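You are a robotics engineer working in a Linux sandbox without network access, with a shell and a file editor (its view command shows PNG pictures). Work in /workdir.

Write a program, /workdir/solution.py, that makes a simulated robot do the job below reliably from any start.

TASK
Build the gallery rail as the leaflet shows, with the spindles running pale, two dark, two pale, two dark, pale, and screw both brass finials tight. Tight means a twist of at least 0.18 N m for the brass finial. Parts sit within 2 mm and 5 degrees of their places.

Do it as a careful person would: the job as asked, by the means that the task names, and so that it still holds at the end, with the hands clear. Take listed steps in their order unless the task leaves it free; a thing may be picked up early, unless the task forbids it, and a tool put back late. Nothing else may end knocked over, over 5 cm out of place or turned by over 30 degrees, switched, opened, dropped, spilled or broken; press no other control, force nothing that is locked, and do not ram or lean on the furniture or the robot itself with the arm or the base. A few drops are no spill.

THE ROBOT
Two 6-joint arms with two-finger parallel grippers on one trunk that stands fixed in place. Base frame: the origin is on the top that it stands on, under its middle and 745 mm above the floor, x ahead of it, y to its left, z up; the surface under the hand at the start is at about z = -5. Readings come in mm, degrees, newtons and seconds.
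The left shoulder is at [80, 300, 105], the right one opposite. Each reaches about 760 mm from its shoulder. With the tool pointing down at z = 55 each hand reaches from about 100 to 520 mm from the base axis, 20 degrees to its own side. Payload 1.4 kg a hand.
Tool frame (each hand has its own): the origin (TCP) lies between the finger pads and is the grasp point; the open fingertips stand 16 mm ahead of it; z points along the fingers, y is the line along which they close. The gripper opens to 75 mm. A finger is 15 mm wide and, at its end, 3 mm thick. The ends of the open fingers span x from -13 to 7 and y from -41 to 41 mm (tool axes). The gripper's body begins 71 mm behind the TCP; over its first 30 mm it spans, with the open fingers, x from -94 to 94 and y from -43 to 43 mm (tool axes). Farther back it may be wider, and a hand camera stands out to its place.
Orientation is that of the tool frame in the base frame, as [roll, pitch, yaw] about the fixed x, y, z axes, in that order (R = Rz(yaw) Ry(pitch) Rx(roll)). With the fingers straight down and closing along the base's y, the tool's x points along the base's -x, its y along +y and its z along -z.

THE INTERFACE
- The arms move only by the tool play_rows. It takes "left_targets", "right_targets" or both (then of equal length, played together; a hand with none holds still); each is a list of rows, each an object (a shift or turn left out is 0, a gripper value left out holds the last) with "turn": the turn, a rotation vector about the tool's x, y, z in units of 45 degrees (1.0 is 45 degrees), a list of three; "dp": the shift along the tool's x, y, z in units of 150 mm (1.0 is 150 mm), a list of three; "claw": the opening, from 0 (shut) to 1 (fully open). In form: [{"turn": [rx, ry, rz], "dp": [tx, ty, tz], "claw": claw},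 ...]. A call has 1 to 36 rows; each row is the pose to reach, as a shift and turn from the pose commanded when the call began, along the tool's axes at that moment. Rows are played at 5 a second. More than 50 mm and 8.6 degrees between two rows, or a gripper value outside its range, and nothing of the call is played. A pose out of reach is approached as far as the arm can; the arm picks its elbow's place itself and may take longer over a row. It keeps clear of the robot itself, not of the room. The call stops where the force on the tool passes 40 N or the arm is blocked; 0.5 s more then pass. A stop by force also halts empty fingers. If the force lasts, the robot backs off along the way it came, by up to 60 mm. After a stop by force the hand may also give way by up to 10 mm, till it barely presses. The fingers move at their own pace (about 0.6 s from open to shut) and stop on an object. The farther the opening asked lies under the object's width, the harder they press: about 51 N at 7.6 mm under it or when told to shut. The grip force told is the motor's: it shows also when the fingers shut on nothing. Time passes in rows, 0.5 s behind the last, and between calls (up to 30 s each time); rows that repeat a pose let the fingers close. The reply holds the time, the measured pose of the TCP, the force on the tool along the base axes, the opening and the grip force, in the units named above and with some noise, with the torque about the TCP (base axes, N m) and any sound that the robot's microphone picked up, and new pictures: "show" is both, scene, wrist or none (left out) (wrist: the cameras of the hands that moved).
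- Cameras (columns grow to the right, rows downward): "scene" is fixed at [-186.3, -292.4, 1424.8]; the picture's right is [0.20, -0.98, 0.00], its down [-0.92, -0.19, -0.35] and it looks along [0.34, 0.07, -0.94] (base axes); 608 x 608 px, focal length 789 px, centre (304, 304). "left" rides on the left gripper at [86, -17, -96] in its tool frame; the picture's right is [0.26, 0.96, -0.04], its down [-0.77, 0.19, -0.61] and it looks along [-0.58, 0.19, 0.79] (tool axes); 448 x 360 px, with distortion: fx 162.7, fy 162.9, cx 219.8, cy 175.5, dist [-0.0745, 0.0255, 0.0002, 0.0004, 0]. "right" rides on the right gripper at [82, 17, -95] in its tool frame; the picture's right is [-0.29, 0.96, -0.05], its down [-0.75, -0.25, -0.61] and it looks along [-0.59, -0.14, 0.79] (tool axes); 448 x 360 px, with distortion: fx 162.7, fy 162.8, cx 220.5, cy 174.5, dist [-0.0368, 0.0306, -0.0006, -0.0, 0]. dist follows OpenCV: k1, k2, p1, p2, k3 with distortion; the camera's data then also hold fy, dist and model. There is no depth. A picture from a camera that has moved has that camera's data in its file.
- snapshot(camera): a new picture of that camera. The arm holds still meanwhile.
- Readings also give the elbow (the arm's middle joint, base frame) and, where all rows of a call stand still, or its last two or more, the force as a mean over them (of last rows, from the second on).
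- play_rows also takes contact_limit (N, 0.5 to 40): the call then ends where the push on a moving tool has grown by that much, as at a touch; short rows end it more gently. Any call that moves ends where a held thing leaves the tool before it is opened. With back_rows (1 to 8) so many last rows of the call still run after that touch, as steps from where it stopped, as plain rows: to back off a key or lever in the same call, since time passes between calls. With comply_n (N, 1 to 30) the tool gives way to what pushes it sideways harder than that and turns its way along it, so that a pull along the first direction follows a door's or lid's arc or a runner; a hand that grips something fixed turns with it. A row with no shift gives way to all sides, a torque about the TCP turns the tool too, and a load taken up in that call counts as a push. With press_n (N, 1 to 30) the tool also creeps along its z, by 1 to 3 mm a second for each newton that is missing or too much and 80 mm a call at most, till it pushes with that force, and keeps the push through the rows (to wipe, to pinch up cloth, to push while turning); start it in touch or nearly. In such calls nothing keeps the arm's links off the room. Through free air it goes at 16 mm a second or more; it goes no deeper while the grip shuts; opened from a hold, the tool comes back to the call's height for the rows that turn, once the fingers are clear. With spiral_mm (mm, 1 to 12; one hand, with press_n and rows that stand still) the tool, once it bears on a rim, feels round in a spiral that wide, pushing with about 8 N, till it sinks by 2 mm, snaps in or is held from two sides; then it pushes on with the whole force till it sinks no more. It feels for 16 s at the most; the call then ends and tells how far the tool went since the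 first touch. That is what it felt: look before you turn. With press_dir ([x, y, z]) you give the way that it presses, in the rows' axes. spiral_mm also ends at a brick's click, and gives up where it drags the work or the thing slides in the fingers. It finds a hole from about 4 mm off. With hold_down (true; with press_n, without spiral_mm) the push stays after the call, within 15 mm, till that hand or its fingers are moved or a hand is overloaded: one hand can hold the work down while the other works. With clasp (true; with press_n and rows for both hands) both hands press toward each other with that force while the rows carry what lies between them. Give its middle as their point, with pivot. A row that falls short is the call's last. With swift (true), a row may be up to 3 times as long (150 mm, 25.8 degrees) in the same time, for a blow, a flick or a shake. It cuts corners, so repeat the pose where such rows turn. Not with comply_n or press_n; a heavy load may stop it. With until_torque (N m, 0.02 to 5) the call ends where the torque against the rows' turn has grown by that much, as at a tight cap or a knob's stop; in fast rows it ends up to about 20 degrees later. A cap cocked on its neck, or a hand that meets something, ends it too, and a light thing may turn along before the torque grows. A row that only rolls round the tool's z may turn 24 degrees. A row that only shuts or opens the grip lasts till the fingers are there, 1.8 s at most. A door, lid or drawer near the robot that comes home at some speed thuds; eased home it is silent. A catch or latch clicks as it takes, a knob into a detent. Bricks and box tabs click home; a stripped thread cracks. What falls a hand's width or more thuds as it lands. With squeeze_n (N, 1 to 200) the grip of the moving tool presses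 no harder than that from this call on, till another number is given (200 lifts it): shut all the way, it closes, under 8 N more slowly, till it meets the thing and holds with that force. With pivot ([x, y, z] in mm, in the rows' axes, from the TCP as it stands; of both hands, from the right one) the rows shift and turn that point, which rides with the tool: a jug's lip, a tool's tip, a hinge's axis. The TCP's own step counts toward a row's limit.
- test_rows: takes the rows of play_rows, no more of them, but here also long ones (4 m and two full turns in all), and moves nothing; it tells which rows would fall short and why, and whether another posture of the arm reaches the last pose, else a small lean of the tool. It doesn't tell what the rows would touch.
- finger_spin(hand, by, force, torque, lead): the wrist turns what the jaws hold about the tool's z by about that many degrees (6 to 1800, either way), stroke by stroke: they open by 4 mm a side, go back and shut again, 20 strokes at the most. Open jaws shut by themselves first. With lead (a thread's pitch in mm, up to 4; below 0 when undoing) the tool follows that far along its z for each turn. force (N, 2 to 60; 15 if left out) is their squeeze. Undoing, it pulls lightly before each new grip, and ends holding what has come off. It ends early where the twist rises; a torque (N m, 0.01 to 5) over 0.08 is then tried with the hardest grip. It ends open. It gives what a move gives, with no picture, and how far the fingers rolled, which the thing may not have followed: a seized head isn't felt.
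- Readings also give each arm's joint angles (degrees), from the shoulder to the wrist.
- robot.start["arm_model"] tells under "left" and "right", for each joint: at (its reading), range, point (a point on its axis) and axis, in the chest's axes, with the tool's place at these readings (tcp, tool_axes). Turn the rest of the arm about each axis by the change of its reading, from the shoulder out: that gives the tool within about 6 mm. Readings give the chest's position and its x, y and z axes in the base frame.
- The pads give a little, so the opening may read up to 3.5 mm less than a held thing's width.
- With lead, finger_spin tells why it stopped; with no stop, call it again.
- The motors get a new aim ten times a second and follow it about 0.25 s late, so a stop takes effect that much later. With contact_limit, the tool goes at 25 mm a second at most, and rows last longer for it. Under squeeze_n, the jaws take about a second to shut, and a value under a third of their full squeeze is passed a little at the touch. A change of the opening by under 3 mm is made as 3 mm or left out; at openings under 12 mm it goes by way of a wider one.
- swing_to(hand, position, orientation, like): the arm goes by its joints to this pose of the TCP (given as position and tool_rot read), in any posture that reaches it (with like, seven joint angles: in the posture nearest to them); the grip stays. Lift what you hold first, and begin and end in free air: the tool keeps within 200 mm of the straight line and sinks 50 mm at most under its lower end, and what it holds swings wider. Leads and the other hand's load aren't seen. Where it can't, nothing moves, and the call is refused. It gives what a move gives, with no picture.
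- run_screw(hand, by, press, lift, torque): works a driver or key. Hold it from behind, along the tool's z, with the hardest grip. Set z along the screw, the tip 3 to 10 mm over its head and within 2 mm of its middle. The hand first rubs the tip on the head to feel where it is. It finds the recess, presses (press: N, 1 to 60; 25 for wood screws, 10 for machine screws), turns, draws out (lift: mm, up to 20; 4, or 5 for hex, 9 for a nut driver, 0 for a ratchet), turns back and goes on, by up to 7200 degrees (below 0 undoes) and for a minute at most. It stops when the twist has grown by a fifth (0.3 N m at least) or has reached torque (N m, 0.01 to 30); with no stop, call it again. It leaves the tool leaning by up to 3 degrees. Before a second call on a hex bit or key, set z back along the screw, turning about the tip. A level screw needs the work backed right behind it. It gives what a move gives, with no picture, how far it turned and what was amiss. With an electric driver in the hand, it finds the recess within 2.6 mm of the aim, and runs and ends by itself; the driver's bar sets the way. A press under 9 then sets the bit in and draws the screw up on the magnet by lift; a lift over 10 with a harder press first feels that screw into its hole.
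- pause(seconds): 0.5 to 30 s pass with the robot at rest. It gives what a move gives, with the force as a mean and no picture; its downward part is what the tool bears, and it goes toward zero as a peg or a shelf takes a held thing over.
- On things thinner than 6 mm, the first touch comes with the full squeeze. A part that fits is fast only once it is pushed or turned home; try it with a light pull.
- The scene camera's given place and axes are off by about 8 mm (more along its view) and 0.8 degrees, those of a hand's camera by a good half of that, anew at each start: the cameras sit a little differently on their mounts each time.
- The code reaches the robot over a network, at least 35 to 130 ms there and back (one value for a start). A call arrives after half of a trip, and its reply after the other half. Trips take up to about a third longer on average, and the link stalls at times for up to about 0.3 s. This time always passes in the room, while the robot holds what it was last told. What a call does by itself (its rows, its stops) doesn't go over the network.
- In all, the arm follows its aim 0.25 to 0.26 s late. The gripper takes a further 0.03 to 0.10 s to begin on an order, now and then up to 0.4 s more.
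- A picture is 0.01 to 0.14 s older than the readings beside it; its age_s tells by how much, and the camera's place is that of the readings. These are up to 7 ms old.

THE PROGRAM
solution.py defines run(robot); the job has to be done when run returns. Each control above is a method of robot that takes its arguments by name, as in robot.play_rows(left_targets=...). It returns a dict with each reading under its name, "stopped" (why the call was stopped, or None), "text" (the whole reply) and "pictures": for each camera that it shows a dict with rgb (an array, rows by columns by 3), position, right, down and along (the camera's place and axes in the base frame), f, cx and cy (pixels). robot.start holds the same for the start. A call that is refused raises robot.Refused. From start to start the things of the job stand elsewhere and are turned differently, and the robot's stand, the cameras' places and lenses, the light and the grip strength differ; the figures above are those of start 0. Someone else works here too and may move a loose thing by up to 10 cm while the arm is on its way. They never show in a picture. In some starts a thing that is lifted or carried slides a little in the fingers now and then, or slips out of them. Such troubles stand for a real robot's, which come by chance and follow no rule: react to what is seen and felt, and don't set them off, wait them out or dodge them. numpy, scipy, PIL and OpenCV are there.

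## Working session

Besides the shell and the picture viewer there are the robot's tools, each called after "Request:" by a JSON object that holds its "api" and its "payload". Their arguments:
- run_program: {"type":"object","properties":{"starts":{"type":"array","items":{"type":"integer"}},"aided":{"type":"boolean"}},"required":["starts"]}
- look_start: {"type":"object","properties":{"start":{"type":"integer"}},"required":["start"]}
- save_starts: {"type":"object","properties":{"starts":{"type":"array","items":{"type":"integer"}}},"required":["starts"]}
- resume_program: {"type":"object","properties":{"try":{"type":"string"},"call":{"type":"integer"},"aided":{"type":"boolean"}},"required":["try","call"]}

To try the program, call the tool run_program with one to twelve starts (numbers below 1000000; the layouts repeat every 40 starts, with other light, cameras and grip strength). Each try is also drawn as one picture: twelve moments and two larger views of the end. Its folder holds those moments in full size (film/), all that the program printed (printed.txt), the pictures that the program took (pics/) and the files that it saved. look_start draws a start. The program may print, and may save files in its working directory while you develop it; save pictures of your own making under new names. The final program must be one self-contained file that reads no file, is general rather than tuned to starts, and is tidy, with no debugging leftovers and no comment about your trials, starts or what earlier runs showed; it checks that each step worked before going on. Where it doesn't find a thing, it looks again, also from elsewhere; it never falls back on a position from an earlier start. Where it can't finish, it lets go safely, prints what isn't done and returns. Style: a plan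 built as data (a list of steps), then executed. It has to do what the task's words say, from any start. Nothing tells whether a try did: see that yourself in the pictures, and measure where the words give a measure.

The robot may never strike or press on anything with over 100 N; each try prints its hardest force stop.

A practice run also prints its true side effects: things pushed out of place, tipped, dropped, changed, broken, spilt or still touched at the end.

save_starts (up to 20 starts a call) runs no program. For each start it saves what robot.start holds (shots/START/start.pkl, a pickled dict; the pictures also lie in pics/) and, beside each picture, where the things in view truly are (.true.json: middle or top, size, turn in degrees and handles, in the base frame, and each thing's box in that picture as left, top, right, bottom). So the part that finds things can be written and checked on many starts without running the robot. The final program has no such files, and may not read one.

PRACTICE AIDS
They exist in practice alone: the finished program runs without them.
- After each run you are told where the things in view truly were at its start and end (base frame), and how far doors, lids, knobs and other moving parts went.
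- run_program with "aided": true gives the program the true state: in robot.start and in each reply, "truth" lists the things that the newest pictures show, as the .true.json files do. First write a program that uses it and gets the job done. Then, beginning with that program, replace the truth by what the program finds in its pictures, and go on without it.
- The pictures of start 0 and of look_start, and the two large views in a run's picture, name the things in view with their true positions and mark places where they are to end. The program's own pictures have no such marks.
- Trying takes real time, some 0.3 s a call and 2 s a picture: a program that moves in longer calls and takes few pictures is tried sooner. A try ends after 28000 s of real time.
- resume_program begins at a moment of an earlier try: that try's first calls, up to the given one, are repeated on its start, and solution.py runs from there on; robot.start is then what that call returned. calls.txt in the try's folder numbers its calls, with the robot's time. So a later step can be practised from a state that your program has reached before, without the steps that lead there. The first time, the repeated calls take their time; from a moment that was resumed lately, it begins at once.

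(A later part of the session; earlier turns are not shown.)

```bash
cd /workdir && cat src/e_views.py src/f_calibration.py src/g_paths.py
```

```text
# ----------------------------------------------------------------------------- pictures

TINTS = np.array([[1, 0, 0.06], [-1, 0.3, 0.06], [0, -0.3, 0.06]], np.float32)
GAMMA, EDGE_NOISE, EDGE_BIAS = 2.2, 0.45, 0.25
NEAREST = 12.0


def ramp(image, low, high):
    """From -1 at the low value to 1 at the high one."""
    return np.clip(2 * (image - low) / (high - low) - 1, -1, 1)


def excess(one, other):
    """By what share one colour channel outweighs another."""
    return (one - other) / (np.abs(one + other) + 20)


def camera_pose(picture):
    left, _, right = np.linalg.svd(np.column_stack([picture[axis] for axis in ("right", "down", "along")]))
    return pose(left @ right, picture["position"])


class View:
    """A picture without lens distortion, its camera's pose, and where the robot fills it."""

    def __init__(self, picture, frame, arm=None, joints=None):
        self.frame, self.arm, self.joints = frame, arm, joints
        self.anchored = 0.0         # how much of the board's outline fits, if its pose was set by the board
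        self.slack = 0.01           # by how many pixels it may disagree with other views
        self.focal = picture["f"]
        self.centre = np.array([picture["cx"], picture["cy"]])
        height, width = picture["rgb"].shape[:2]
        self.size = np.array([width, height])
        lens, plain = (np.array([[self.focal, 0, self.centre[0]], [0, fy, self.centre[1]], [0, 0, 1]])
                       for fy in (picture.get("fy", self.focal), self.focal))
        columns, rows = cv2.initUndistortRectifyMap(lens, np.array(picture.get("dist", np.zeros(5)), float), None,
                                                    plain, (width, height), cv2.CV_32FC1)
        self.rgb = cv2.remap(picture["rgb"].astype(np.float32), columns, rows, cv2.INTER_CUBIC)
        self.tints = 55 * (np.maximum(self.rgb, 0) / 120) ** GAMMA @ TINTS
        self.gold = excess(self.rgb[..., 1:2], self.rgb[..., 2:]) * np.float32([9, 0, 0])
        self.blind = ((columns < 2) | (rows < 2) | (columns > width - 3) | (rows > height - 3)).astype(np.uint8)
        self.blind[[0, 1, -2, -1]] = self.blind[:, [0, 1, -2, -1]] = 1

    @property
    def eye(self):
        return origin(self.frame)

    def local(self, points):
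        return (points - self.eye) @ self.frame[:3, :3]

    def flatten(self, local):
        """Pixels of points in the camera's frame; far outside the picture for those behind it."""
        depth = local[..., 2:]
        return np.where(depth > 1, local[..., :2] / np.maximum(depth, 1) * self.focal + self.centre, -1e4)

    def project(self, points):
        return self.flatten(self.local(points))

    def look_up(self, image, pixels):
        cells = np.clip(pixels + 0.5, 0, self.size - 1).astype(int)
        return image[cells[..., 1], cells[..., 0]]

    def hull(self, corners):
        """The corners of a convex piece that outline it, in order and in the camera's frame."""
        local = self.local(corners)
        ahead, behind = local[local[:, 2] >= NEAREST], local[local[:, 2] < NEAREST]
        if len(ahead) and len(behind):
            share = (ahead[:, None, 2:] - NEAREST) / (ahead[:, None, 2:] - behind[:, 2:])
            ahead = np.vstack([ahead, *(ahead[:, None] + share * (behind - ahead[:, None]))])
        if len(ahead) < 3:
            return None
        return ahead[cv2.convexHull(self.flatten(ahead).astype(np.float32), returnPoints=False)[:, 0]]

    def mask(self, pieces, balls=(), margin=2):
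        """The pixels that convex pieces and balls fill."""
        image = np.zeros(self.blind.shape, np.uint8)
        for hull in map(self.hull, pieces):
            if hull is not None:
                cv2.fillConvexPoly(image, np.round(self.flatten(hull)).astype(np.int32), 1)
        for ball in balls:
            way = unit(ball[:3] - self.eye)
            side = unit(np.cross(way, (0.6, 0.1, 0.8)))
            hull = self.hull(ball[:3] + ball[3] * 1.05 * circle(12)[:, :2] @ (side, np.cross(way, side)))
            if hull is not None:
                cv2.fillConvexPoly(image, np.round(self.flatten(hull)).astype(np.int32), 1)
        return cv2.dilate(image, np.ones((2 * margin + 1,) * 2, np.uint8))

    def colour_map(self, colour, known=()):
        """1 where the picture has that colour, -1 where it has not, 0 on the robot and on known things."""
        red, green, blue = np.moveaxis(cv2.GaussianBlur(self.rgb, (0, 0), 0.7), -1, 0)
        redness, yellowness = excess(red, green), excess(green, blue)
        table = (self.blind == 0) & (redness <= np.percentile(redness[self.blind == 0], 25))
        redness, yellowness = redness - np.median(redness[table]), yellowness - np.median(yellowness[table])
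        brightness = green / np.median(green[table])
        image = ramp(redness, 0.03, 0.07)
        if colour == "warm":
            image = np.minimum(image, ramp(redness + yellowness / 2, 0.08, 0.16))
        elif colour == "dark":
            image = np.minimum(image, ramp(brightness, 1.0, 0.8))
        elif colour == "bright":
            image = np.minimum(image, ramp(brightness, 0.7, 1.0))
        pieces = [place(thing.frame, piece) for thing in known for piece in thing.shape.pieces]
        return image * (1 - (self.blind | self.mask(pieces, margin=3)))

    def hole_map(self):
        """1 on small dark spots within brighter wood, fading over a few pixels around them."""
        red = cv2.GaussianBlur(self.rgb[..., 0], (0, 0), 0.7)
        around = cv2.morphologyEx(red, cv2.MORPH_CLOSE, np.ones((11, 11)))
        wood = cv2.blur(self.colour_map("warm"), (13, 13)) > 0.5
        spots = wood & (red < 0.8 * around) & (red == ndimage.minimum_filter(red, 7))
        return 1 / (1 + (ndimage.distance_transform_edt(~spots) / 4) ** 2) * (1 - self.blind)

    def hidden(self, points, things):
        """Which points lie outside the picture, on the robot, or behind one of the things."""
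        hidden = self.look_up(self.blind, self.project(points)) > 0
        for thing in things:
            for part in thing.boxes():
                hidden |= part.entry(self.eye, points - self.eye, margin=2.0) < 0.98
        return hidden

    def presence(self, image, shape, frames):
        """1 where the colour map shows the shape at a pose and stops at its outline, -1 where not; less from afar."""
        between = inverse(self.frame) @ frames
        probes = self.look_up(image, self.flatten(place(between, shape.inside)))
        inside = probes.sum(-1) / np.maximum(np.abs(probes).sum(-1), 0.4 * len(shape.inside))
        likely = inside > 0
        eyes = origin(inverse(between[likely]))[:, None]
        clear = np.isinf(shape.bounds.entry(eyes, shape.around - eyes, margin=1.0))
        probes = self.look_up(image, self.flatten(place(between[likely], shape.around))) * clear
        inside[likely] *= np.maximum(-probes, 0).sum(-1) / np.maximum(np.abs(probes).sum(-1), 0.15 * len(shape.around))
        return inside * np.minimum(np.median(shape.size) * self.focal / norm(origin(between)) / 12, 1) ** 2

    def coverage(self, image, shape, expected):
        """A score for poses near the expected one: how much of the colour the shape's box covers there."""
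        core = self.mask([place(expected, shape.bounds.corners())]) * (1 - self.blind)
        pixels = np.argwhere(ndimage.maximum_filter(core, 71) * (image != 0))[:, ::-1]
        sample = pixels[RANDOM.permutation(len(pixels))[:2000]]
        rays = np.column_stack([sample - self.centre, np.full(len(sample), self.focal)])
        values = self.look_up(image, sample) * len(pixels) / max(len(sample), 1) / max(core.sum(), 500)

        def score(frames):
            cameras = inverse(frames) @ self.frame
            ways = rays @ np.swapaxes(cameras[:, :3, :3], 1, 2)
            return np.isfinite(shape.bounds.entry(origin(cameras)[:, None], ways)) @ values

        return score

    def outline(self, shape, frame):
        """Points of the shape, in its own frame, where the picture should show an edge, and the ways out."""
        hulls = [hull for hull in (self.hull(place(frame, piece)) for piece in shape.pieces) if hull is not None]
        points, normals, borders = [np.zeros((0, 3))], [np.zeros((0, 2))], []
        for hull in hulls:
            pixels = self.flatten(hull)
            outward = unit((np.roll(pixels, -1, 0) - pixels)[:, ::-1] * (1, -1))
            borders.append((outward, (outward * pixels).sum(-1)))
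            lengths = np.append(0, np.cumsum(norm(np.roll(hull, -1, 0) - hull)))
            stations = np.linspace(0, lengths[-1], 200 + int(lengths[-1]), endpoint=False)
            rim = np.column_stack([np.interp(stations, lengths[:-1], column, period=lengths[-1]) for column in hull.T])
            walked = np.cumsum(norm(np.diff(np.clip(self.flatten(rim), 0, self.size), axis=0)))
            chosen = np.flatnonzero(np.diff(walked // (2 + walked[-1] / 300), prepend=0))
            points.append(rim[chosen])
            normals.append(outward[np.searchsorted(lengths, stations[chosen], "right") - 1])
        points, normals = np.vstack(points), np.vstack(normals)
        beside = self.flatten(points) + 1.5 * normals
        for outward, reach in borders:
            free = (beside @ outward.T - reach).max(-1) > 0.7
            points, normals, beside = points[free], normals[free], beside[free]
        return place(inverse(frame) @ self.frame, points), normals

    def rims(self, shape, frame):
        """The shape's marks that face the camera, as points in its own frame and ways out in the picture."""
        points, ways, faces = shape.marks
        facing = (unit(origin(inverse(frame) @ self.frame) - points) * faces).sum(-1) > 0.25
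        points, ways, faces = points[facing], ways[facing], faces[facing]
        here, along, out = (self.project(place(frame, points + step)) for step in (0, np.cross(ways, faces), ways))
        normals = unit((along - here)[:, ::-1] * (1, -1))
        return points, normals * np.sign((normals * (out - here)).sum(-1))[:, None]

    def edges(self, shape, pixels, normals, reach):
        """How far along each normal the colour leaves that of the inside, and whether it clearly does."""
        offsets = np.arange(-reach - 2, reach + 2.1, 0.5)
        spots = (pixels[:, None] + offsets[:, None] * normals[:, None]).astype(np.float32)
        tints = self.gold if shape is FINIAL else self.tints
        profile = cv2.remap(tints, spots[..., 0], spots[..., 1], cv2.INTER_LINEAR)
        own = 9 * X if shape is FINIAL else np.median(self.look_up(tints, pixels - min(reach, 3) * normals), 0)
        slope = ndimage.gaussian_filter1d(profile, 1.4, axis=1, order=1)
        strength = norm(slope)
        peak = (strength >= np.roll(strength, 1, 1)) & (strength > np.roll(strength, -1, 1))
        merit = strength * peak * (((profile - own) * slope).sum(-1) > 0) * np.exp(-(offsets / reach) ** 2)
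        merit[:, np.abs(offsets) > reach] = 0
        rows, best = np.arange(len(pixels)), np.clip(merit.argmax(1), 1, len(offsets) - 2)
        before, at, after = (strength[rows, best + step] for step in (-1, 0, 1))
        between = np.clip((before - after) / np.minimum(before - 2 * at + after, -1e-6) / 2, -1, 1)
        return offsets[best] + between / 2, (merit[rows, best] > 0) & (at > 0.15 + 0.05 * profile[..., 2].max(1))


@dataclass
class Fit:
    frame: np.ndarray
    information: np.ndarray     # what the pictures alone tell about a step of the frame
    in_sight: int               # how many points of the outline should show
    matched: int                # how many of them lie on an edge

    @property
    def share(self):
        return self.matched / max(self.in_sight, 1)


def looseness(turns, shifts):
    """The information of a guess that may be off by these angles and lengths along its own axes."""
    return np.diag(np.concatenate([np.broadcast_to(turns, 3), np.broadcast_to(shifts, 3)]) ** -2.0)


def steadfast(way):
    """The information that a guess is right along this direction."""
    step = np.append(np.zeros(3), unit(way))
    return 10 * np.outer(step, step)


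def compare(view, shape, frame, stance, others, reach, skew):
    """How far the clear edges are off the outline, how steps and the view's skew move it, and its points in sight."""
    points, normals = view.outline(shape, frame @ stance)
    if shape.marks and reach <= 3:
        points, normals = map(np.vstack, zip((points, normals), view.rims(shape, frame @ stance)))
    visible = ~view.hidden(place(frame @ stance, points), others)
    if not visible.any():
        return np.zeros(0), np.zeros((0, 6)), np.zeros((0, 3)), 0
    points, normals = place(stance, points[visible]), normals[visible]
    moved = view.project(place(nudged(frame, np.vstack([np.zeros(6), np.eye(6) * 0.01])), points))
    offsets, clear = view.edges(shape, moved[0] + skew[:2] + skew[2] * normals, normals, reach)
    slopes = ((moved[1:] - moved[0]) * normals).sum(-1).T / 0.01
    return offsets[clear], slopes[clear], np.column_stack([normals, np.ones(len(points))])[clear], len(points)


def fit(views, shape, guess, prior, others, reaches=(4, 3, 2, 2), stance=AS_IS, start=np.zeros(6)):
    """The frame near the guess in which the shape, standing in that stance, lies on the views' edges.

    Each view has a skew of its own: a shift within its slack, and a widening of all outlines.
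    """
    frame, skews = nudged(guess, start), np.zeros((len(views), 3))
    prior = block_diag(prior, *(np.diag(np.array([view.slack, view.slack, EDGE_BIAS]) ** -2) for view in views))
    for reach in reaches:
        misses, slopes, skewing, counts = zip(*(compare(view, shape, frame, stance, others, reach, skew)
                                                for view, skew in zip(views, skews)))
        rows, misses = np.hstack([np.vstack(slopes), block_diag(*skewing)]), np.concatenate(misses)
        step, pull = np.zeros(len(prior)), prior @ np.append(difference(frame, guess), -skews)
        for scale in (reach, reach / 2, reach / 4, reach / 4):
            weights = 1 / (1 + ((misses - rows @ step) / scale) ** 2) / (EDGE_NOISE * reach / 2) ** 2
            covariance = np.linalg.inv(rows.T * weights @ rows + prior)
            step = covariance @ (rows.T * weights @ misses + pull)
        frame, skews = nudged(frame, step[:6]), skews + step[6:].reshape(-1, 3)
        skews[:, 2] = np.clip(skews[:, 2], -2 * EDGE_BIAS, 2 * EDGE_BIAS)
    matched = int((np.abs(misses - rows @ step) < 1).sum())
    return Fit(frame, np.linalg.inv(covariance[:6, :6]) - prior[:6, :6], sum(counts), matched)


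def best_fit(views, shape, guess, prior, others, stance=AS_IS, starts=20):
    """The best of several fits that start all over the guess's leeway, and then all along its widest axis."""
    def merit(result):
        step = difference(guess, result.frame)
        return result.matched * (3 - 1 / max(result.share, 0.1)) - step @ prior @ step

    def best_step(steps):
        fits = (fit(views, shape, guess, prior, others, (4, 3, 3, 2), stance, step) for step in steps)
        return difference(guess, max(fits, key=merit).frame)

    spread = np.linalg.inv(prior)
    step = best_step(RANDOM.multivariate_normal(np.zeros(6), spread, starts) * np.linspace(0, 1.4, starts)[:, None])
    widest = 3 + np.diag(spread)[3:].argmax()
    count = int(0.7 * np.sqrt(spread[widest, widest]))
    step = best_step(step + 4 * np.arange(-count, count + 1)[:, None] * np.eye(6)[widest])
    return fit(views, shape, guess, prior, others, (3, 2, 2), stance, step)

# ----------------------------------------------------------------------------- what the readings miss

# An arm's errors: joint offsets, sag per N m, and steps of the camera on its mount and of the arm on its foot.
OFFSETS, SAG, MOUNT, FOOT = slice(0, 6), slice(6, 10), slice(10, 16), slice(16, 22)
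USUAL_ERRORS = np.array([0] * 6 + [0.03, 0.07, 0.3, 0.8] + [0] * 12)
ERROR_SPREAD = np.array([1.2, 0.7, 0.9, 2, 2, 3] + [0.02, 0.05, 0.1, 0.25] + [0.5] * 3 + [4] * 3 + [0.3, 1, 0.1, 2, 2.5, 1.5])
JOINT_PLAY = np.array([0.14, 0.06, 0.06, 0.08, 0.08, 0.1])
BOARD_SPREAD = np.array([15.0, 15, 5, 3])
TABLE_HEIGHT = -5.0


def true_joints(side, joints, errors):
    return joints + errors[..., OFFSETS] + (errors[..., SAG] * gravity_torques(side, joints)) @ np.eye(6)[1:5]


def footing(side, errors):
    """How the whole arm stands off its drawing, in the base frame."""
    return nudged(shift(shoulder(side)), errors[..., FOOT]) @ shift(-shoulder(side))


@dataclass
class Sighting:
    """The board as a hand's camera saw it."""
    side: int
    joints: np.ndarray
    board: np.ndarray
    information: np.ndarray


class Calibration:
    """Finds the board's place and each arm's errors from all sightings of the board."""

    def __init__(self, mounts):
        self.mounts = mounts
        self.values = np.concatenate([(0, 0, BOARD_THICKNESS + TABLE_HEIGHT, 0), USUAL_ERRORS, USUAL_ERRORS])
        self.expected = self.values.copy()
        self.spread = np.concatenate([BOARD_SPREAD, ERROR_SPREAD, ERROR_SPREAD])
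        self.covariance = np.diag(self.spread ** 2)
        self.sightings = []
        self.proven = set()         # the sides whose sightings agree with one another

    @staticmethod
    def columns(side):
        """Where the board's place and this arm's errors stand among the values."""
        return np.concatenate([np.arange(4), 4 + np.arange(len(ERROR_SPREAD)) + len(ERROR_SPREAD) * (side < 0)])

    def errors(self, side):
        return self.values[self.columns(side)[4:]]

    def board(self):
        return flat(self.values[:4])

    def expect_board(self, spot):
        self.values[:4] = self.expected[:4] = spot

    def knows(self, arm):
        return arm is not None and arm.side in self.proven

    def mount(self, side):
        return nudged(self.mounts[side], self.errors(side)[MOUNT])

    def predict(self, side, joints):
        """The board in the camera's frame at each of these readings, and its step for each value."""
        values = self.values[self.columns(side)]
        values = values + np.vstack([0 * values, 0.01 * np.eye(len(values))])[:, None]
        errors = values[..., 4:]
        tools = footing(side, errors) @ tool_pose(side, true_joints(side, joints, errors))
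        boards = inverse(tools @ nudged(self.mounts[side], errors[..., MOUNT])) @ flat(values[..., :4])
        return boards[0], np.moveaxis(difference(boards[0], boards[1:]), 0, -1) / 0.01

    @staticmethod
    def play(slopes):
        """The covariance of the board's step that the joints' play makes."""
        return slopes[..., 4:10] * JOINT_PLAY ** 2 @ np.swapaxes(slopes[..., 4:10], -1, -2)

    def doubt(self, side, joints):
        """The covariance of the board's step from where a picture at these readings should show it."""
        slopes, columns = self.predict(side, joints[None])[1][0], self.columns(side)
        return slopes @ self.covariance[np.ix_(columns, columns)] @ slopes.T + self.play(slopes)

    def weigh(self, side, sightings):
        boards, slopes = self.predict(side, np.array([sighting.joints for sighting in sightings]))
        misses = difference(boards, np.array([sighting.board for sighting in sightings]))
        information = np.array([sighting.information for sighting in sightings])
        return misses, slopes, information @ np.linalg.inv(np.eye(6) + self.play(slopes) @ information)

    def solve(self, rounds):
        for _ in range(rounds):
            information, pull = np.diag(self.spread ** -2), (self.expected - self.values) / self.spread ** 2
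            for side in {sighting.side for sighting in self.sightings}:
                misses, slopes, weights = self.weigh(side, [each for each in self.sightings if each.side == side])
                surprise = np.einsum("ni,nij,nj->n", misses, weights, misses)
                weights = weights / (1 + surprise / (20 + 3 * np.median(surprise)))[:, None, None]
                columns = self.columns(side)
                information[np.ix_(columns, columns)] += np.einsum("nia,nij,njb->ab", slopes, weights, slopes)
                pull[columns] += np.einsum("nia,nij,nj->a", slopes, weights, misses)
            self.covariance = np.linalg.inv(information)
            self.values = self.values + self.covariance @ pull

    def add(self, sighting):
        """Takes a sighting in; gives the joints' play that explains what is left of it."""
        self.sightings = [each for each in self.sightings
                          if each.side != sighting.side or norm(each.joints - sighting.joints) > 2] + [sighting]
        self.solve(1 if sighting.side in self.proven else 3)
        miss, slopes, weights = (each[0] for each in self.weigh(sighting.side, [sighting]))
        return JOINT_PLAY ** 2 * (slopes[:, 4:10].T @ weights @ miss)

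    def rest_on(self, sightings):
        self.sightings = sightings
        self.solve(3)

# ----------------------------------------------------------------------------- finding ways

SWEEP = np.array([6.0, 6, 6, 3.5, 3, 2.5])      # about how far a degree of each joint moves the hand
JOINT_RESERVE = np.array([3.0, 3, 22, 3, 12, 3])
ROBOT_GAP, TRAVEL_GAP = 35.0, 18.0


class Trouble(Exception):
    """A step cannot go on as planned."""


def joint_room(joints):
    """How many degrees the joints have left before one of them is into its reserve."""
    return np.minimum(joints - JOINT_LOW - JOINT_RESERVE, JOINT_HIGH - np.minimum(JOINT_RESERVE, 12) - joints).min(-1)


def in_range(joints, reserve=0.0):
    return joint_room(joints) >= reserve


def effort(start, end):
    return norm((end - start) * SWEEP)


def stretch(start, end, spacing=10.0):
    return np.linspace(start, end, int(effort(start, end) / spacing) + 2)


@dataclass
class Room:
    """What one arm has to keep clear of."""
    side: int
    stand: np.ndarray           # the frame in which its joints are reckoned
    carried: np.ndarray         # balls that cover the hand and its load, in the tool frame
    boxes: list
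    robot: np.ndarray           # balls that cover the rest of the robot
    floor: float                # how low it may come beyond its own foot

    def clearance(self, joints):
        """The smallest gap at each of these postures; a gap to the robot counts for less."""
        balls = arm_balls(self.side, self.stand, joints, self.carried)
        trunk, links = len(LINK_BALLS[0]), sum(map(len, LINK_BALLS))
        own, balls = balls[:, :trunk + len(LINK_BALLS[1])], balls[:, trunk:]
        centres, radii = balls[..., :3], balls[..., 3]
        gaps = centres[..., 2] - radii - np.where(np.arange(radii.shape[1]) < 2, TABLE, self.floor)
        for part in self.boxes:
            near = centres[..., 2] - radii < part.corners()[:, 2].max() + 2 * TRAVEL_GAP
            gaps[near] = np.minimum(gaps[near], part.distance(centres[near]) - radii[near])
        bulky = balls[:, radii[0] > 8]
        others = (cdist(bulky[..., :3].reshape(-1, 3), self.robot[:, :3]) - self.robot[:, 3]).min(1)
        others = (others.reshape(len(balls), -1) - bulky[..., 3]).min(1)
        hand = balls[:, links - trunk:][:, self.carried[:, 3] > 8]
        itself = (norm(hand[:, :, None, :3] - own[:, None, :, :3]) - hand[:, :, None, 3] - own[:, None, :, 3]).min((1, 2))
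        return np.minimum(gaps.min(1), np.minimum(others, itself) - ROBOT_GAP + TRAVEL_GAP)

    def way(self, start, goal):
        """Postures that lead from one to the other through free air; it may be tight near both ends."""
        ends = np.array([start, goal])
        tight = self.clearance(ends) - 1

        def free_part(one, other):
            path = stretch(one, other)
            needed = np.minimum((tight + 0.12 * effort(ends, path[:, None])).min(1), TRAVEL_GAP)
            return path[:np.append(self.clearance(path) < needed, True).argmax()], len(path)

        def free(one, other):
            path, length = free_part(one, other)
            return len(path) == length

        def grow(tree, target):
            branch = min(tree, key=lambda branch: effort(branch[-1], target))
            path, length = free_part(branch[-1], target)
            if len(path) > 2 or len(path) == length:
                tree.append(branch + [path[-1 if len(path) == length else -2]])
            return len(path) == length

        trees = [[start]], [[goal]]
        for number in range(400):
            one, other = trees[number % 2], trees[1 - number % 2]
            if number:
                target = start + RANDOM.random() * (goal - start) + RANDOM.normal(size=6) * min(8 + number / 2, 45)
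                grow(one, np.clip(target, JOINT_LOW + JOINT_RESERVE, JOINT_HIGH - np.minimum(JOINT_RESERVE, 12)))
            if grow(other, one[-1][-1]):
                return shortened(trees[0][-1] + trees[1][-1][::-1][1:], free)
        raise Trouble("there is no free way for the arm")


def shortened(corners, free):
    for _ in range(25 * (len(corners) > 2)):
        first, last = np.sort(RANDOM.integers(len(corners) - 1, size=2))
        one, other = (corners[index] + RANDOM.random() * (corners[index + 1] - corners[index]) for index in (first, last))
        if first < last and free(one, other):
            corners = corners[:first + 1] + [one, other] + corners[last + 1:]
    return np.vstack([stretch(one, other, 5.0) for one, other in zip(corners, corners[1:])])
```

```bash
cd /workdir && cat src/h_arm.py src/n_recovery.py
```

```text
# ----------------------------------------------------------------------------- the robot at work

ROW_SHIFT, ROW_TURN, MOST_ROWS = 44.0, 7.6, 36
LAG_SHARE = np.array([0.6, 0.6, 0.3])
OUT_OF_REACH = "out of reach"
PARKED = np.array([-70.0, 0, 88, 84, 90, 0])


class Bench:
    """The robot and what is known of the things before it.  Poses are in the board's frame."""

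    def __init__(self, robot):
        self.robot, self.reply = robot, robot.start
        self.arms = [Arm(self, name) for name in SIDES]
        self.calibration = Calibration({arm.side: arm.field.frame for arm in self.arms})
        self.things, self.views, self.scene = [], [], None
        self.board_found = False
        self.floor = PARTS_TOP      # how low the arms may go; the table, once the parts are known

    def call(self, control, **arguments):
        try:
            self.reply = getattr(self.robot, control)(**arguments)
        except self.robot.Refused as refusal:
            raise Trouble(f"the robot refused a move ({refusal})") from refusal
        return self.reply

    def base(self):
        return inverse(self.calibration.board())

    def but(self, *things):
        return [thing for thing in self.things if thing not in things]

    def all_of(self, *shapes):
        return [thing for thing in self.things if thing.shape in shapes]

    def near(self, point):
        return [thing for thing in self.things if min(part.distance(point) for part in thing.boxes()) < 15]

    def loads(self):
        return [Thing(arm.held.shape, arm.load_frame()) for arm in self.arms if arm.held]

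    @contextmanager
    def imagined(self, added=(), without=()):
        """Lets things count as there, or as not there, for a while."""
        self.things = self.but(*without) + list(added)
        try:
            yield
        finally:
            self.things = self.but(*added) + list(without)

    def blank_robot(self, view, own=None):
        """Marks the pixels that the robot fills."""
        pieces = [part.moved(self.base()).corners() for part in FOOT_PLATES]
        balls = [move_balls(self.base(), TRUNK_BALLS)]
        for arm in self.arms:
            if arm is own:
                tool = view.frame @ inverse(self.calibration.mount(arm.side))
                pieces += [place(tool, piece) for piece in hand_outlines(arm.opening)]
            balls.append(arm_balls(arm.side, arm.stand(), arm.true(arm.joints), arm.balls()[:0 if arm is own else None]))
        view.blind |= view.mask(pieces, margin=3 if self.calibration.knows(own) else 8)
        view.blind |= view.mask([], np.vstack(balls), margin=3)


class Arm:
    def __init__(self, bench, name):
        self.bench, self.name, self.side = bench, name, SIDES[name]
        self.trim = np.zeros(6)     # the joints' play, as last seen
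        self.held = self.grip = self.first_grip = None
        self.watched = None         # the point of the other hand's work that it has its camera on
        self.command = self.read_tool()
        picture = bench.robot.start["pictures"][name]
        self.field = View(picture, inverse(self.command) @ camera_pose(picture))    # what its camera takes in well
        self.field.blind = ndimage.maximum_filter(self.field.blind, 41) | self.field.mask(hand_outlines(FULL_OPENING), margin=10)

    @property
    def other(self):
        return next(arm for arm in self.bench.arms if arm is not self)

    def reading(self, name):
        return self.bench.reply[f"{self.name}_{name}"]

    def read_tool(self):
        return pose(Rotation.from_euler("xyz", self.reading("tool_rot"), degrees=True).as_matrix(), self.reading("position"))

    @property
    def joints(self):
        joints = joints_for(self.side, self.read_tool())
        return joints if np.isfinite(joints).all() else np.delete(self.reading("joint angles"), 2)

    @property
    def opening(self):
        return self.reading("gripper_width")

    def true(self, joints):
        return true_joints(self.side, joints, self.bench.calibration.errors(self.side)) + self.trim

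    def stand(self):
        return self.bench.base() @ footing(self.side, self.bench.calibration.errors(self.side))

    def tool(self, joints=None):
        """Where the tool truly is at these readings."""
        return self.stand() @ tool_pose(self.side, self.true(self.joints if joints is None else joints))

    def posture(self, tools):
        """The readings at which the tool truly is at these poses."""
        wanted = joints_for(self.side, inverse(self.stand()) @ tools)
        known = np.isfinite(wanted).all(-1, keepdims=True)
        wanted = joints = np.where(known, wanted, JOINT_LOW - 90)
        for _ in range(2):
            joints = joints + wanted - self.true(joints)
        return joints

    def balls(self, opening=None, load=None):
        """Balls that cover the hand and a load, which is a shape and its frame in the tool's."""
        balls = hand_balls(self.side, self.opening if opening is None else opening)
        return balls if load is None else np.vstack([balls, move_balls(load[1], load[0].balls)])

    def load(self):
        return self.held and (self.held.shape, self.grip)

    def load_frame(self):
        return self.tool() @ self.grip

    def room(self, opening=None, load=None, without=(), alone=True):
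        """What this arm has to keep clear of; alone, it takes the other arm to be parked."""
        base, other = self.bench.base(), self.other
        boxes = [part for thing in self.bench.but(*without) for part in thing.boxes()]
        rest = arm_balls(other.side, base, PARKED if alone else other.joints, other.balls(load=other.load()))
        return Room(self.side, self.stand(), self.balls(opening, load), boxes + [part.moved(base) for part in FOOT_PLATES],
                    np.vstack([move_balls(base, TRUNK_BALLS), rest[rest[:, 3] > 8]]), self.bench.floor)

    def play(self, tools, opening=None, **options):
        """Plays one row for each pose; tells why the robot stopped early, if it did."""
        rows = [{"turn": list(step[:3] / 45), "dp": list(step[3:] / 150)} for step in difference(self.command, tools)]
        if opening is not None:
            rows = [dict(row, claw=float(np.clip(opening / FULL_OPENING, 0, 1))) for row in rows]
        self.command = self.read_tool()
        reply = self.bench.call("play_rows", **{f"{self.name}_targets": rows}, **options)
        stopped = reply["stopped"] or (OUT_OF_REACH if OUT_OF_REACH in reply["text"] else None)
        self.command = self.read_tool() if stopped else tools[-1]
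        report(reply, self)  # dev
        if self.held and self.opening < self.held.shape.size.min() / 2 - 1:
            thing, self.held = self.held, None
            thing.frame = self.load_frame()
            self.bench.things = self.bench.but(thing) + [thing]
            raise Trouble(f"the {thing.shape.name} slipped out of the fingers")
        return stopped

    def follow(self, path, speed=1.0, opening=None, **options):
        """Moves along postures that lie close together, at a share of the top speed, working off part of the lag."""
        lag = origin(self.read_tool()) - origin(self.command)
        self.command = shift(lag * LAG_SHARE) @ self.command
        self.command = self.command @ pose(rotation(difference(self.command, self.read_tool())[:3] * LAG_SHARE[2]))
        tools = np.concatenate([[self.command], tool_pose(self.side, path)])
        steps = difference(tools[:-1], tools[1:])
        clock = np.maximum(norm(steps[:, :3]) / ROW_TURN, norm(steps[:, 3:]) / ROW_SHIFT)
        clock = np.cumsum(np.append(clock[0] * speed, clock[1:] / speed))
        ticks = np.linspace(0, clock[-1], int(clock[-1]) + 2)[1:]
        tools = tool_pose(self.side, np.column_stack([np.interp(ticks, clock, column) for column in path.T]))
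        for first in range(0, len(tools), MOST_ROWS):
            if stopped := self.play(tools[first:first + MOST_ROWS], opening, **options):
                return stopped
        return None

    def line(self, target, speed=0.4, partly=False, **options):
        """Takes the tool straight to a pose or, partly, as far toward it as the arm reaches."""
        start = self.tool()
        step = difference(start, target)
        path = self.posture(blend(start, target, np.linspace(0, 1, int(max(norm(step[:3]), norm(step[3:]) / 4)) + 2)))
        reached = np.append(((path < JOINT_LOW - 3) | (path > JOINT_HIGH + 3)).any(-1), True).argmax()
        if reached < len(path) and not partly:
            raise Trouble(f"the {self.name} arm does not reach that far")
        return self.follow(path[:reached], speed, **options) if reached > 1 else None

    def settle(self, target, within=0.6, tries=4):
        """Works off what the joints' friction leaves between the tool and a pose, sideways above all."""
        for _ in range(tries):
            if norm((origin(self.tool()) - origin(target)) * (1, 1, 0.25)) < within:
                return
            self.line(target)

    def sink(self, depth, force, stir=0.0):
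        """Moves down, in circles of so many mm, until it is that deep or meets that force."""
        steps = np.linspace(0, -depth, min(int(abs(depth) / (0.8 if stir else 2)) + 2, MOST_ROWS))[1:, None]
        tools = shift(steps * self.stand()[2, :3] + stir * np.resize(circle(8), (len(steps), 3))) @ self.command
        return self.play(tools, contact_limit=force)

    def relax(self):
        """Takes the strain off whatever the hand presses on."""
        step = difference(self.command, self.read_tool())
        if norm(step) > 4:
            self.play(blend(self.command, self.read_tool(), np.linspace(0, 1, int(norm(step) / 7) + 3)[1:MOST_ROWS]))

    def travel(self, goal, opening=None, alone=True):
        """Goes to a posture through free air, after the other arm has made way."""
        if alone:
            self.other.park()
        self.trim, self.watched = np.zeros(6), None
        for _ in range(4):
            widest = self.opening if opening is None else max(opening, self.opening)
            path = self.room(widest, self.load(), alone=False).way(self.true(self.joints), self.true(goal))
            stopped = self.follow(path + np.linspace(self.joints - path[0], goal - path[-1], len(path)), opening=opening)
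            if effort(self.joints, goal) < 25:
                return
            if stopped not in (None, OUT_OF_REACH):
                raise Trouble(f"the {self.name} arm was stopped on its way ({stopped})")
            trace(self.name, "fell short", self.joints - goal)  # dev
        raise Trouble(f"the {self.name} arm does not get where it should")

    def park(self):
        if effort(self.joints, PARKED) > 30:
            self.travel(PARKED, alone=False)

    def fingers(self, opening):
        self.play(np.array([self.command] * 3), opening)

    def look(self):
        """A picture from this hand; where it shows the board, it also improves the calibration."""
        calibration = self.bench.calibration
        picture = self.bench.robot.snapshot(camera=self.name)["pictures"][self.name]
        joints = joints_for(self.side, camera_pose(picture) @ inverse(calibration.mounts[self.side]))
        view = View(picture, self.tool(joints) @ calibration.mount(self.side), self, joints)
        self.bench.blank_robot(view, self)
        if self.bench.board_found:
            self.sight_board(view)
        seen(view)  # dev
        return view

    def sight_board(self, view):
        calibration = self.bench.calibration
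        doubt = calibration.doubt(self.side, view.joints)
        view.frame = self.tool(view.joints) @ calibration.mount(self.side)
        covers = self.bench.but(*self.bench.all_of(BOARD)) + self.bench.loads()
        found = align(view, doubt, covers, widely=not calibration.knows(self))
        step = difference(AS_IS, found.frame)
        credible = found.matched >= 45 and found.share >= 0.72 and step @ np.linalg.solve(doubt, step) < 45
        view.anchored = found.share * credible
        if found.matched > 20: trace(self.name, "board", found.matched, found.share, step, step @ np.linalg.solve(doubt, step))  # dev
        if view.anchored:
            self.trim = calibration.add(Sighting(self.side, view.joints, inverse(view.frame) @ found.frame, found.information))
            view.frame = self.tool(view.joints) @ calibration.mount(self.side)


def align(view, doubt, covers, widely=True):
    """Where the view shows the board, whose step from its expected pose has this covariance."""
    spread, prior = np.linalg.cholesky(doubt), np.linalg.inv(doubt) / 3
    if not widely or view.hidden(BOARD.inside, []).mean() > 0.85:
        return fit([view], BOARD_TOP, AS_IS, prior, covers)
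    covered, holes = view.coverage(view.colour_map("warm"), BOARD, AS_IS), view.hole_map()

    def score(steps):
        frames = nudged(AS_IS, steps @ spread.T)
        return covered(frames) + view.look_up(holes, view.project(place(frames, HOLES))).mean(-1) - norm(steps) ** 2 / 200

    def fits_from(guess):
        return [fit([view], BOARD_TOP, guess, prior, moved(covers, guess), reaches)
                for reaches in ((3, 3, 2, 2), (6, 5, 4, 3, 2, 2))]

    fits = fits_from(AS_IS)
    while len(fits) < 12 and not any(each.share > 0.95 for each in fits):
        fits += fits_from(nudged(AS_IS, spread @ climb(score, RANDOM.normal(size=(500, 6)), 0.6, kept=15)[0]))
        best = max(fits, key=lambda each: each.share).frame
        fits += fits_from(best @ shift(HOLES[1] - HOLES[0])) + fits_from(best @ shift(HOLES[0] - HOLES[1]))
    return max(fits, key=lambda each: each.share)


def moved(things, frame):
    return [Thing(thing.shape, frame @ thing.frame) for thing in things]

# ----------------------------------------------------------------------------- putting things right

def propped(shape, tilt):
    """A stance with the thing's axis tilted and its lowest corner on the table."""
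    corners = place(turn(Y, tilt), np.vstack(shape.pieces))
    return shift((-corners[:, 0].mean(), 0, -corners[:, 2].min())) @ turn(Y, tilt)


def set_down(arm):
    """Puts what the hand holds on a free part of the table, as near to a stance of its own as the grip allows."""
    thing = arm.held
    thing.frame = arm.load_frame()
    arm.relax()
    arm.line(shift(site_of(thing).rise * UP) @ arm.tool(), 0.25, partly=True)
    for stance in thing.shape.stances + [propped(thing.shape, tilt) for tilt in (70, 50, 25)]:
        sites = table_sites(arm.bench, thing, [stance], 40)
        costs = [access(arm, thing, site, inverse(arm.grip)[None]).min() for site in sites]
        if np.isfinite(costs).any():
            with suppress(Trouble):
                put(arm, sites[np.argmin(costs)])
        if not arm.held:
            return
    raise Trouble(f"there is no place to put the {thing.shape.name} down")


def block_sites(bench):
    return [Site(block.frame @ shift(hole), (SPINDLE_TENON,)) for block in bench.all_of(SPINDLE_BLOCK) for hole in BLOCK_HOLES]


def refind(bench, views, thing):
    """Where a thing that is not among the known ones lies: around its last place, else anywhere."""
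    found = find(bench, views, [thing.shape], thing.middle())
    found = found or find(bench, views + sweep(bench) + [overview(bench)], [thing.shape])
    if not found:
        raise Trouble(f"the {thing.shape.name} is nowhere to be seen")
    return found.frame


def follow_block(bench, views):
    """Finds the spindle block again, and with it the spindles that stand in it."""
    block, = bench.all_of(SPINDLE_BLOCK)
    riders = [block] + [each for each in (occupant(bench, SPINDLE, site) for site in block_sites(bench)) if each]
    with bench.imagined(without=riders):
        frames = refind(bench, views, block) @ SPINDLE_BLOCK.twins
    move = frames[norm(difference(block.frame, frames)[:, :3]).argmin()] @ inverse(block.frame)
    for thing in riders:
        thing.frame = move @ thing.frame


def hunt(bench, thing):
    """Looks for a thing that may not be where it is thought to be."""
    def niches(sites):
        return [site for site in sites if norm((origin(site.frame) - origin(thing.frame))[:2]) < 15]

    before, views = thing.middle(), []
    in_block = thing.shape is SPINDLE and niches(block_sites(bench))
    if not in_block and not niches(SEATS[thing.shape]):
        thing.frame = shift((min(before[2], TABLE + 40) - before[2]) * UP) @ thing.frame
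    for _ in range(2):
        views.append(close_view(bench, [thing], views))
    if in_block:
        follow_block(bench, list(views))
    places = niches(SEATS[thing.shape] + block_sites(bench) * (thing.shape is SPINDLE))
    if not any(sight_seated(bench, views, thing, site.frame) for site in places):
        with bench.imagined(without=[thing]):
            thing.frame = refind(bench, views, thing)
    thing.doubtful, thing.false_alarms = False, (thing.false_alarms + 1) * (norm(thing.middle() - before) < 6)
    trace("hunted", thing.shape.name, thing.middle() - before, true_place(bench, thing.shape, thing.frame))  # dev


def recover(bench):
    """Empties the hands and looks for everything whose place is in doubt."""
    for arm in bench.arms:
        if arm.held:
            set_down(arm)
    for thing in [thing for thing in bench.things if thing.doubtful]:
        hunt(bench, thing)
```

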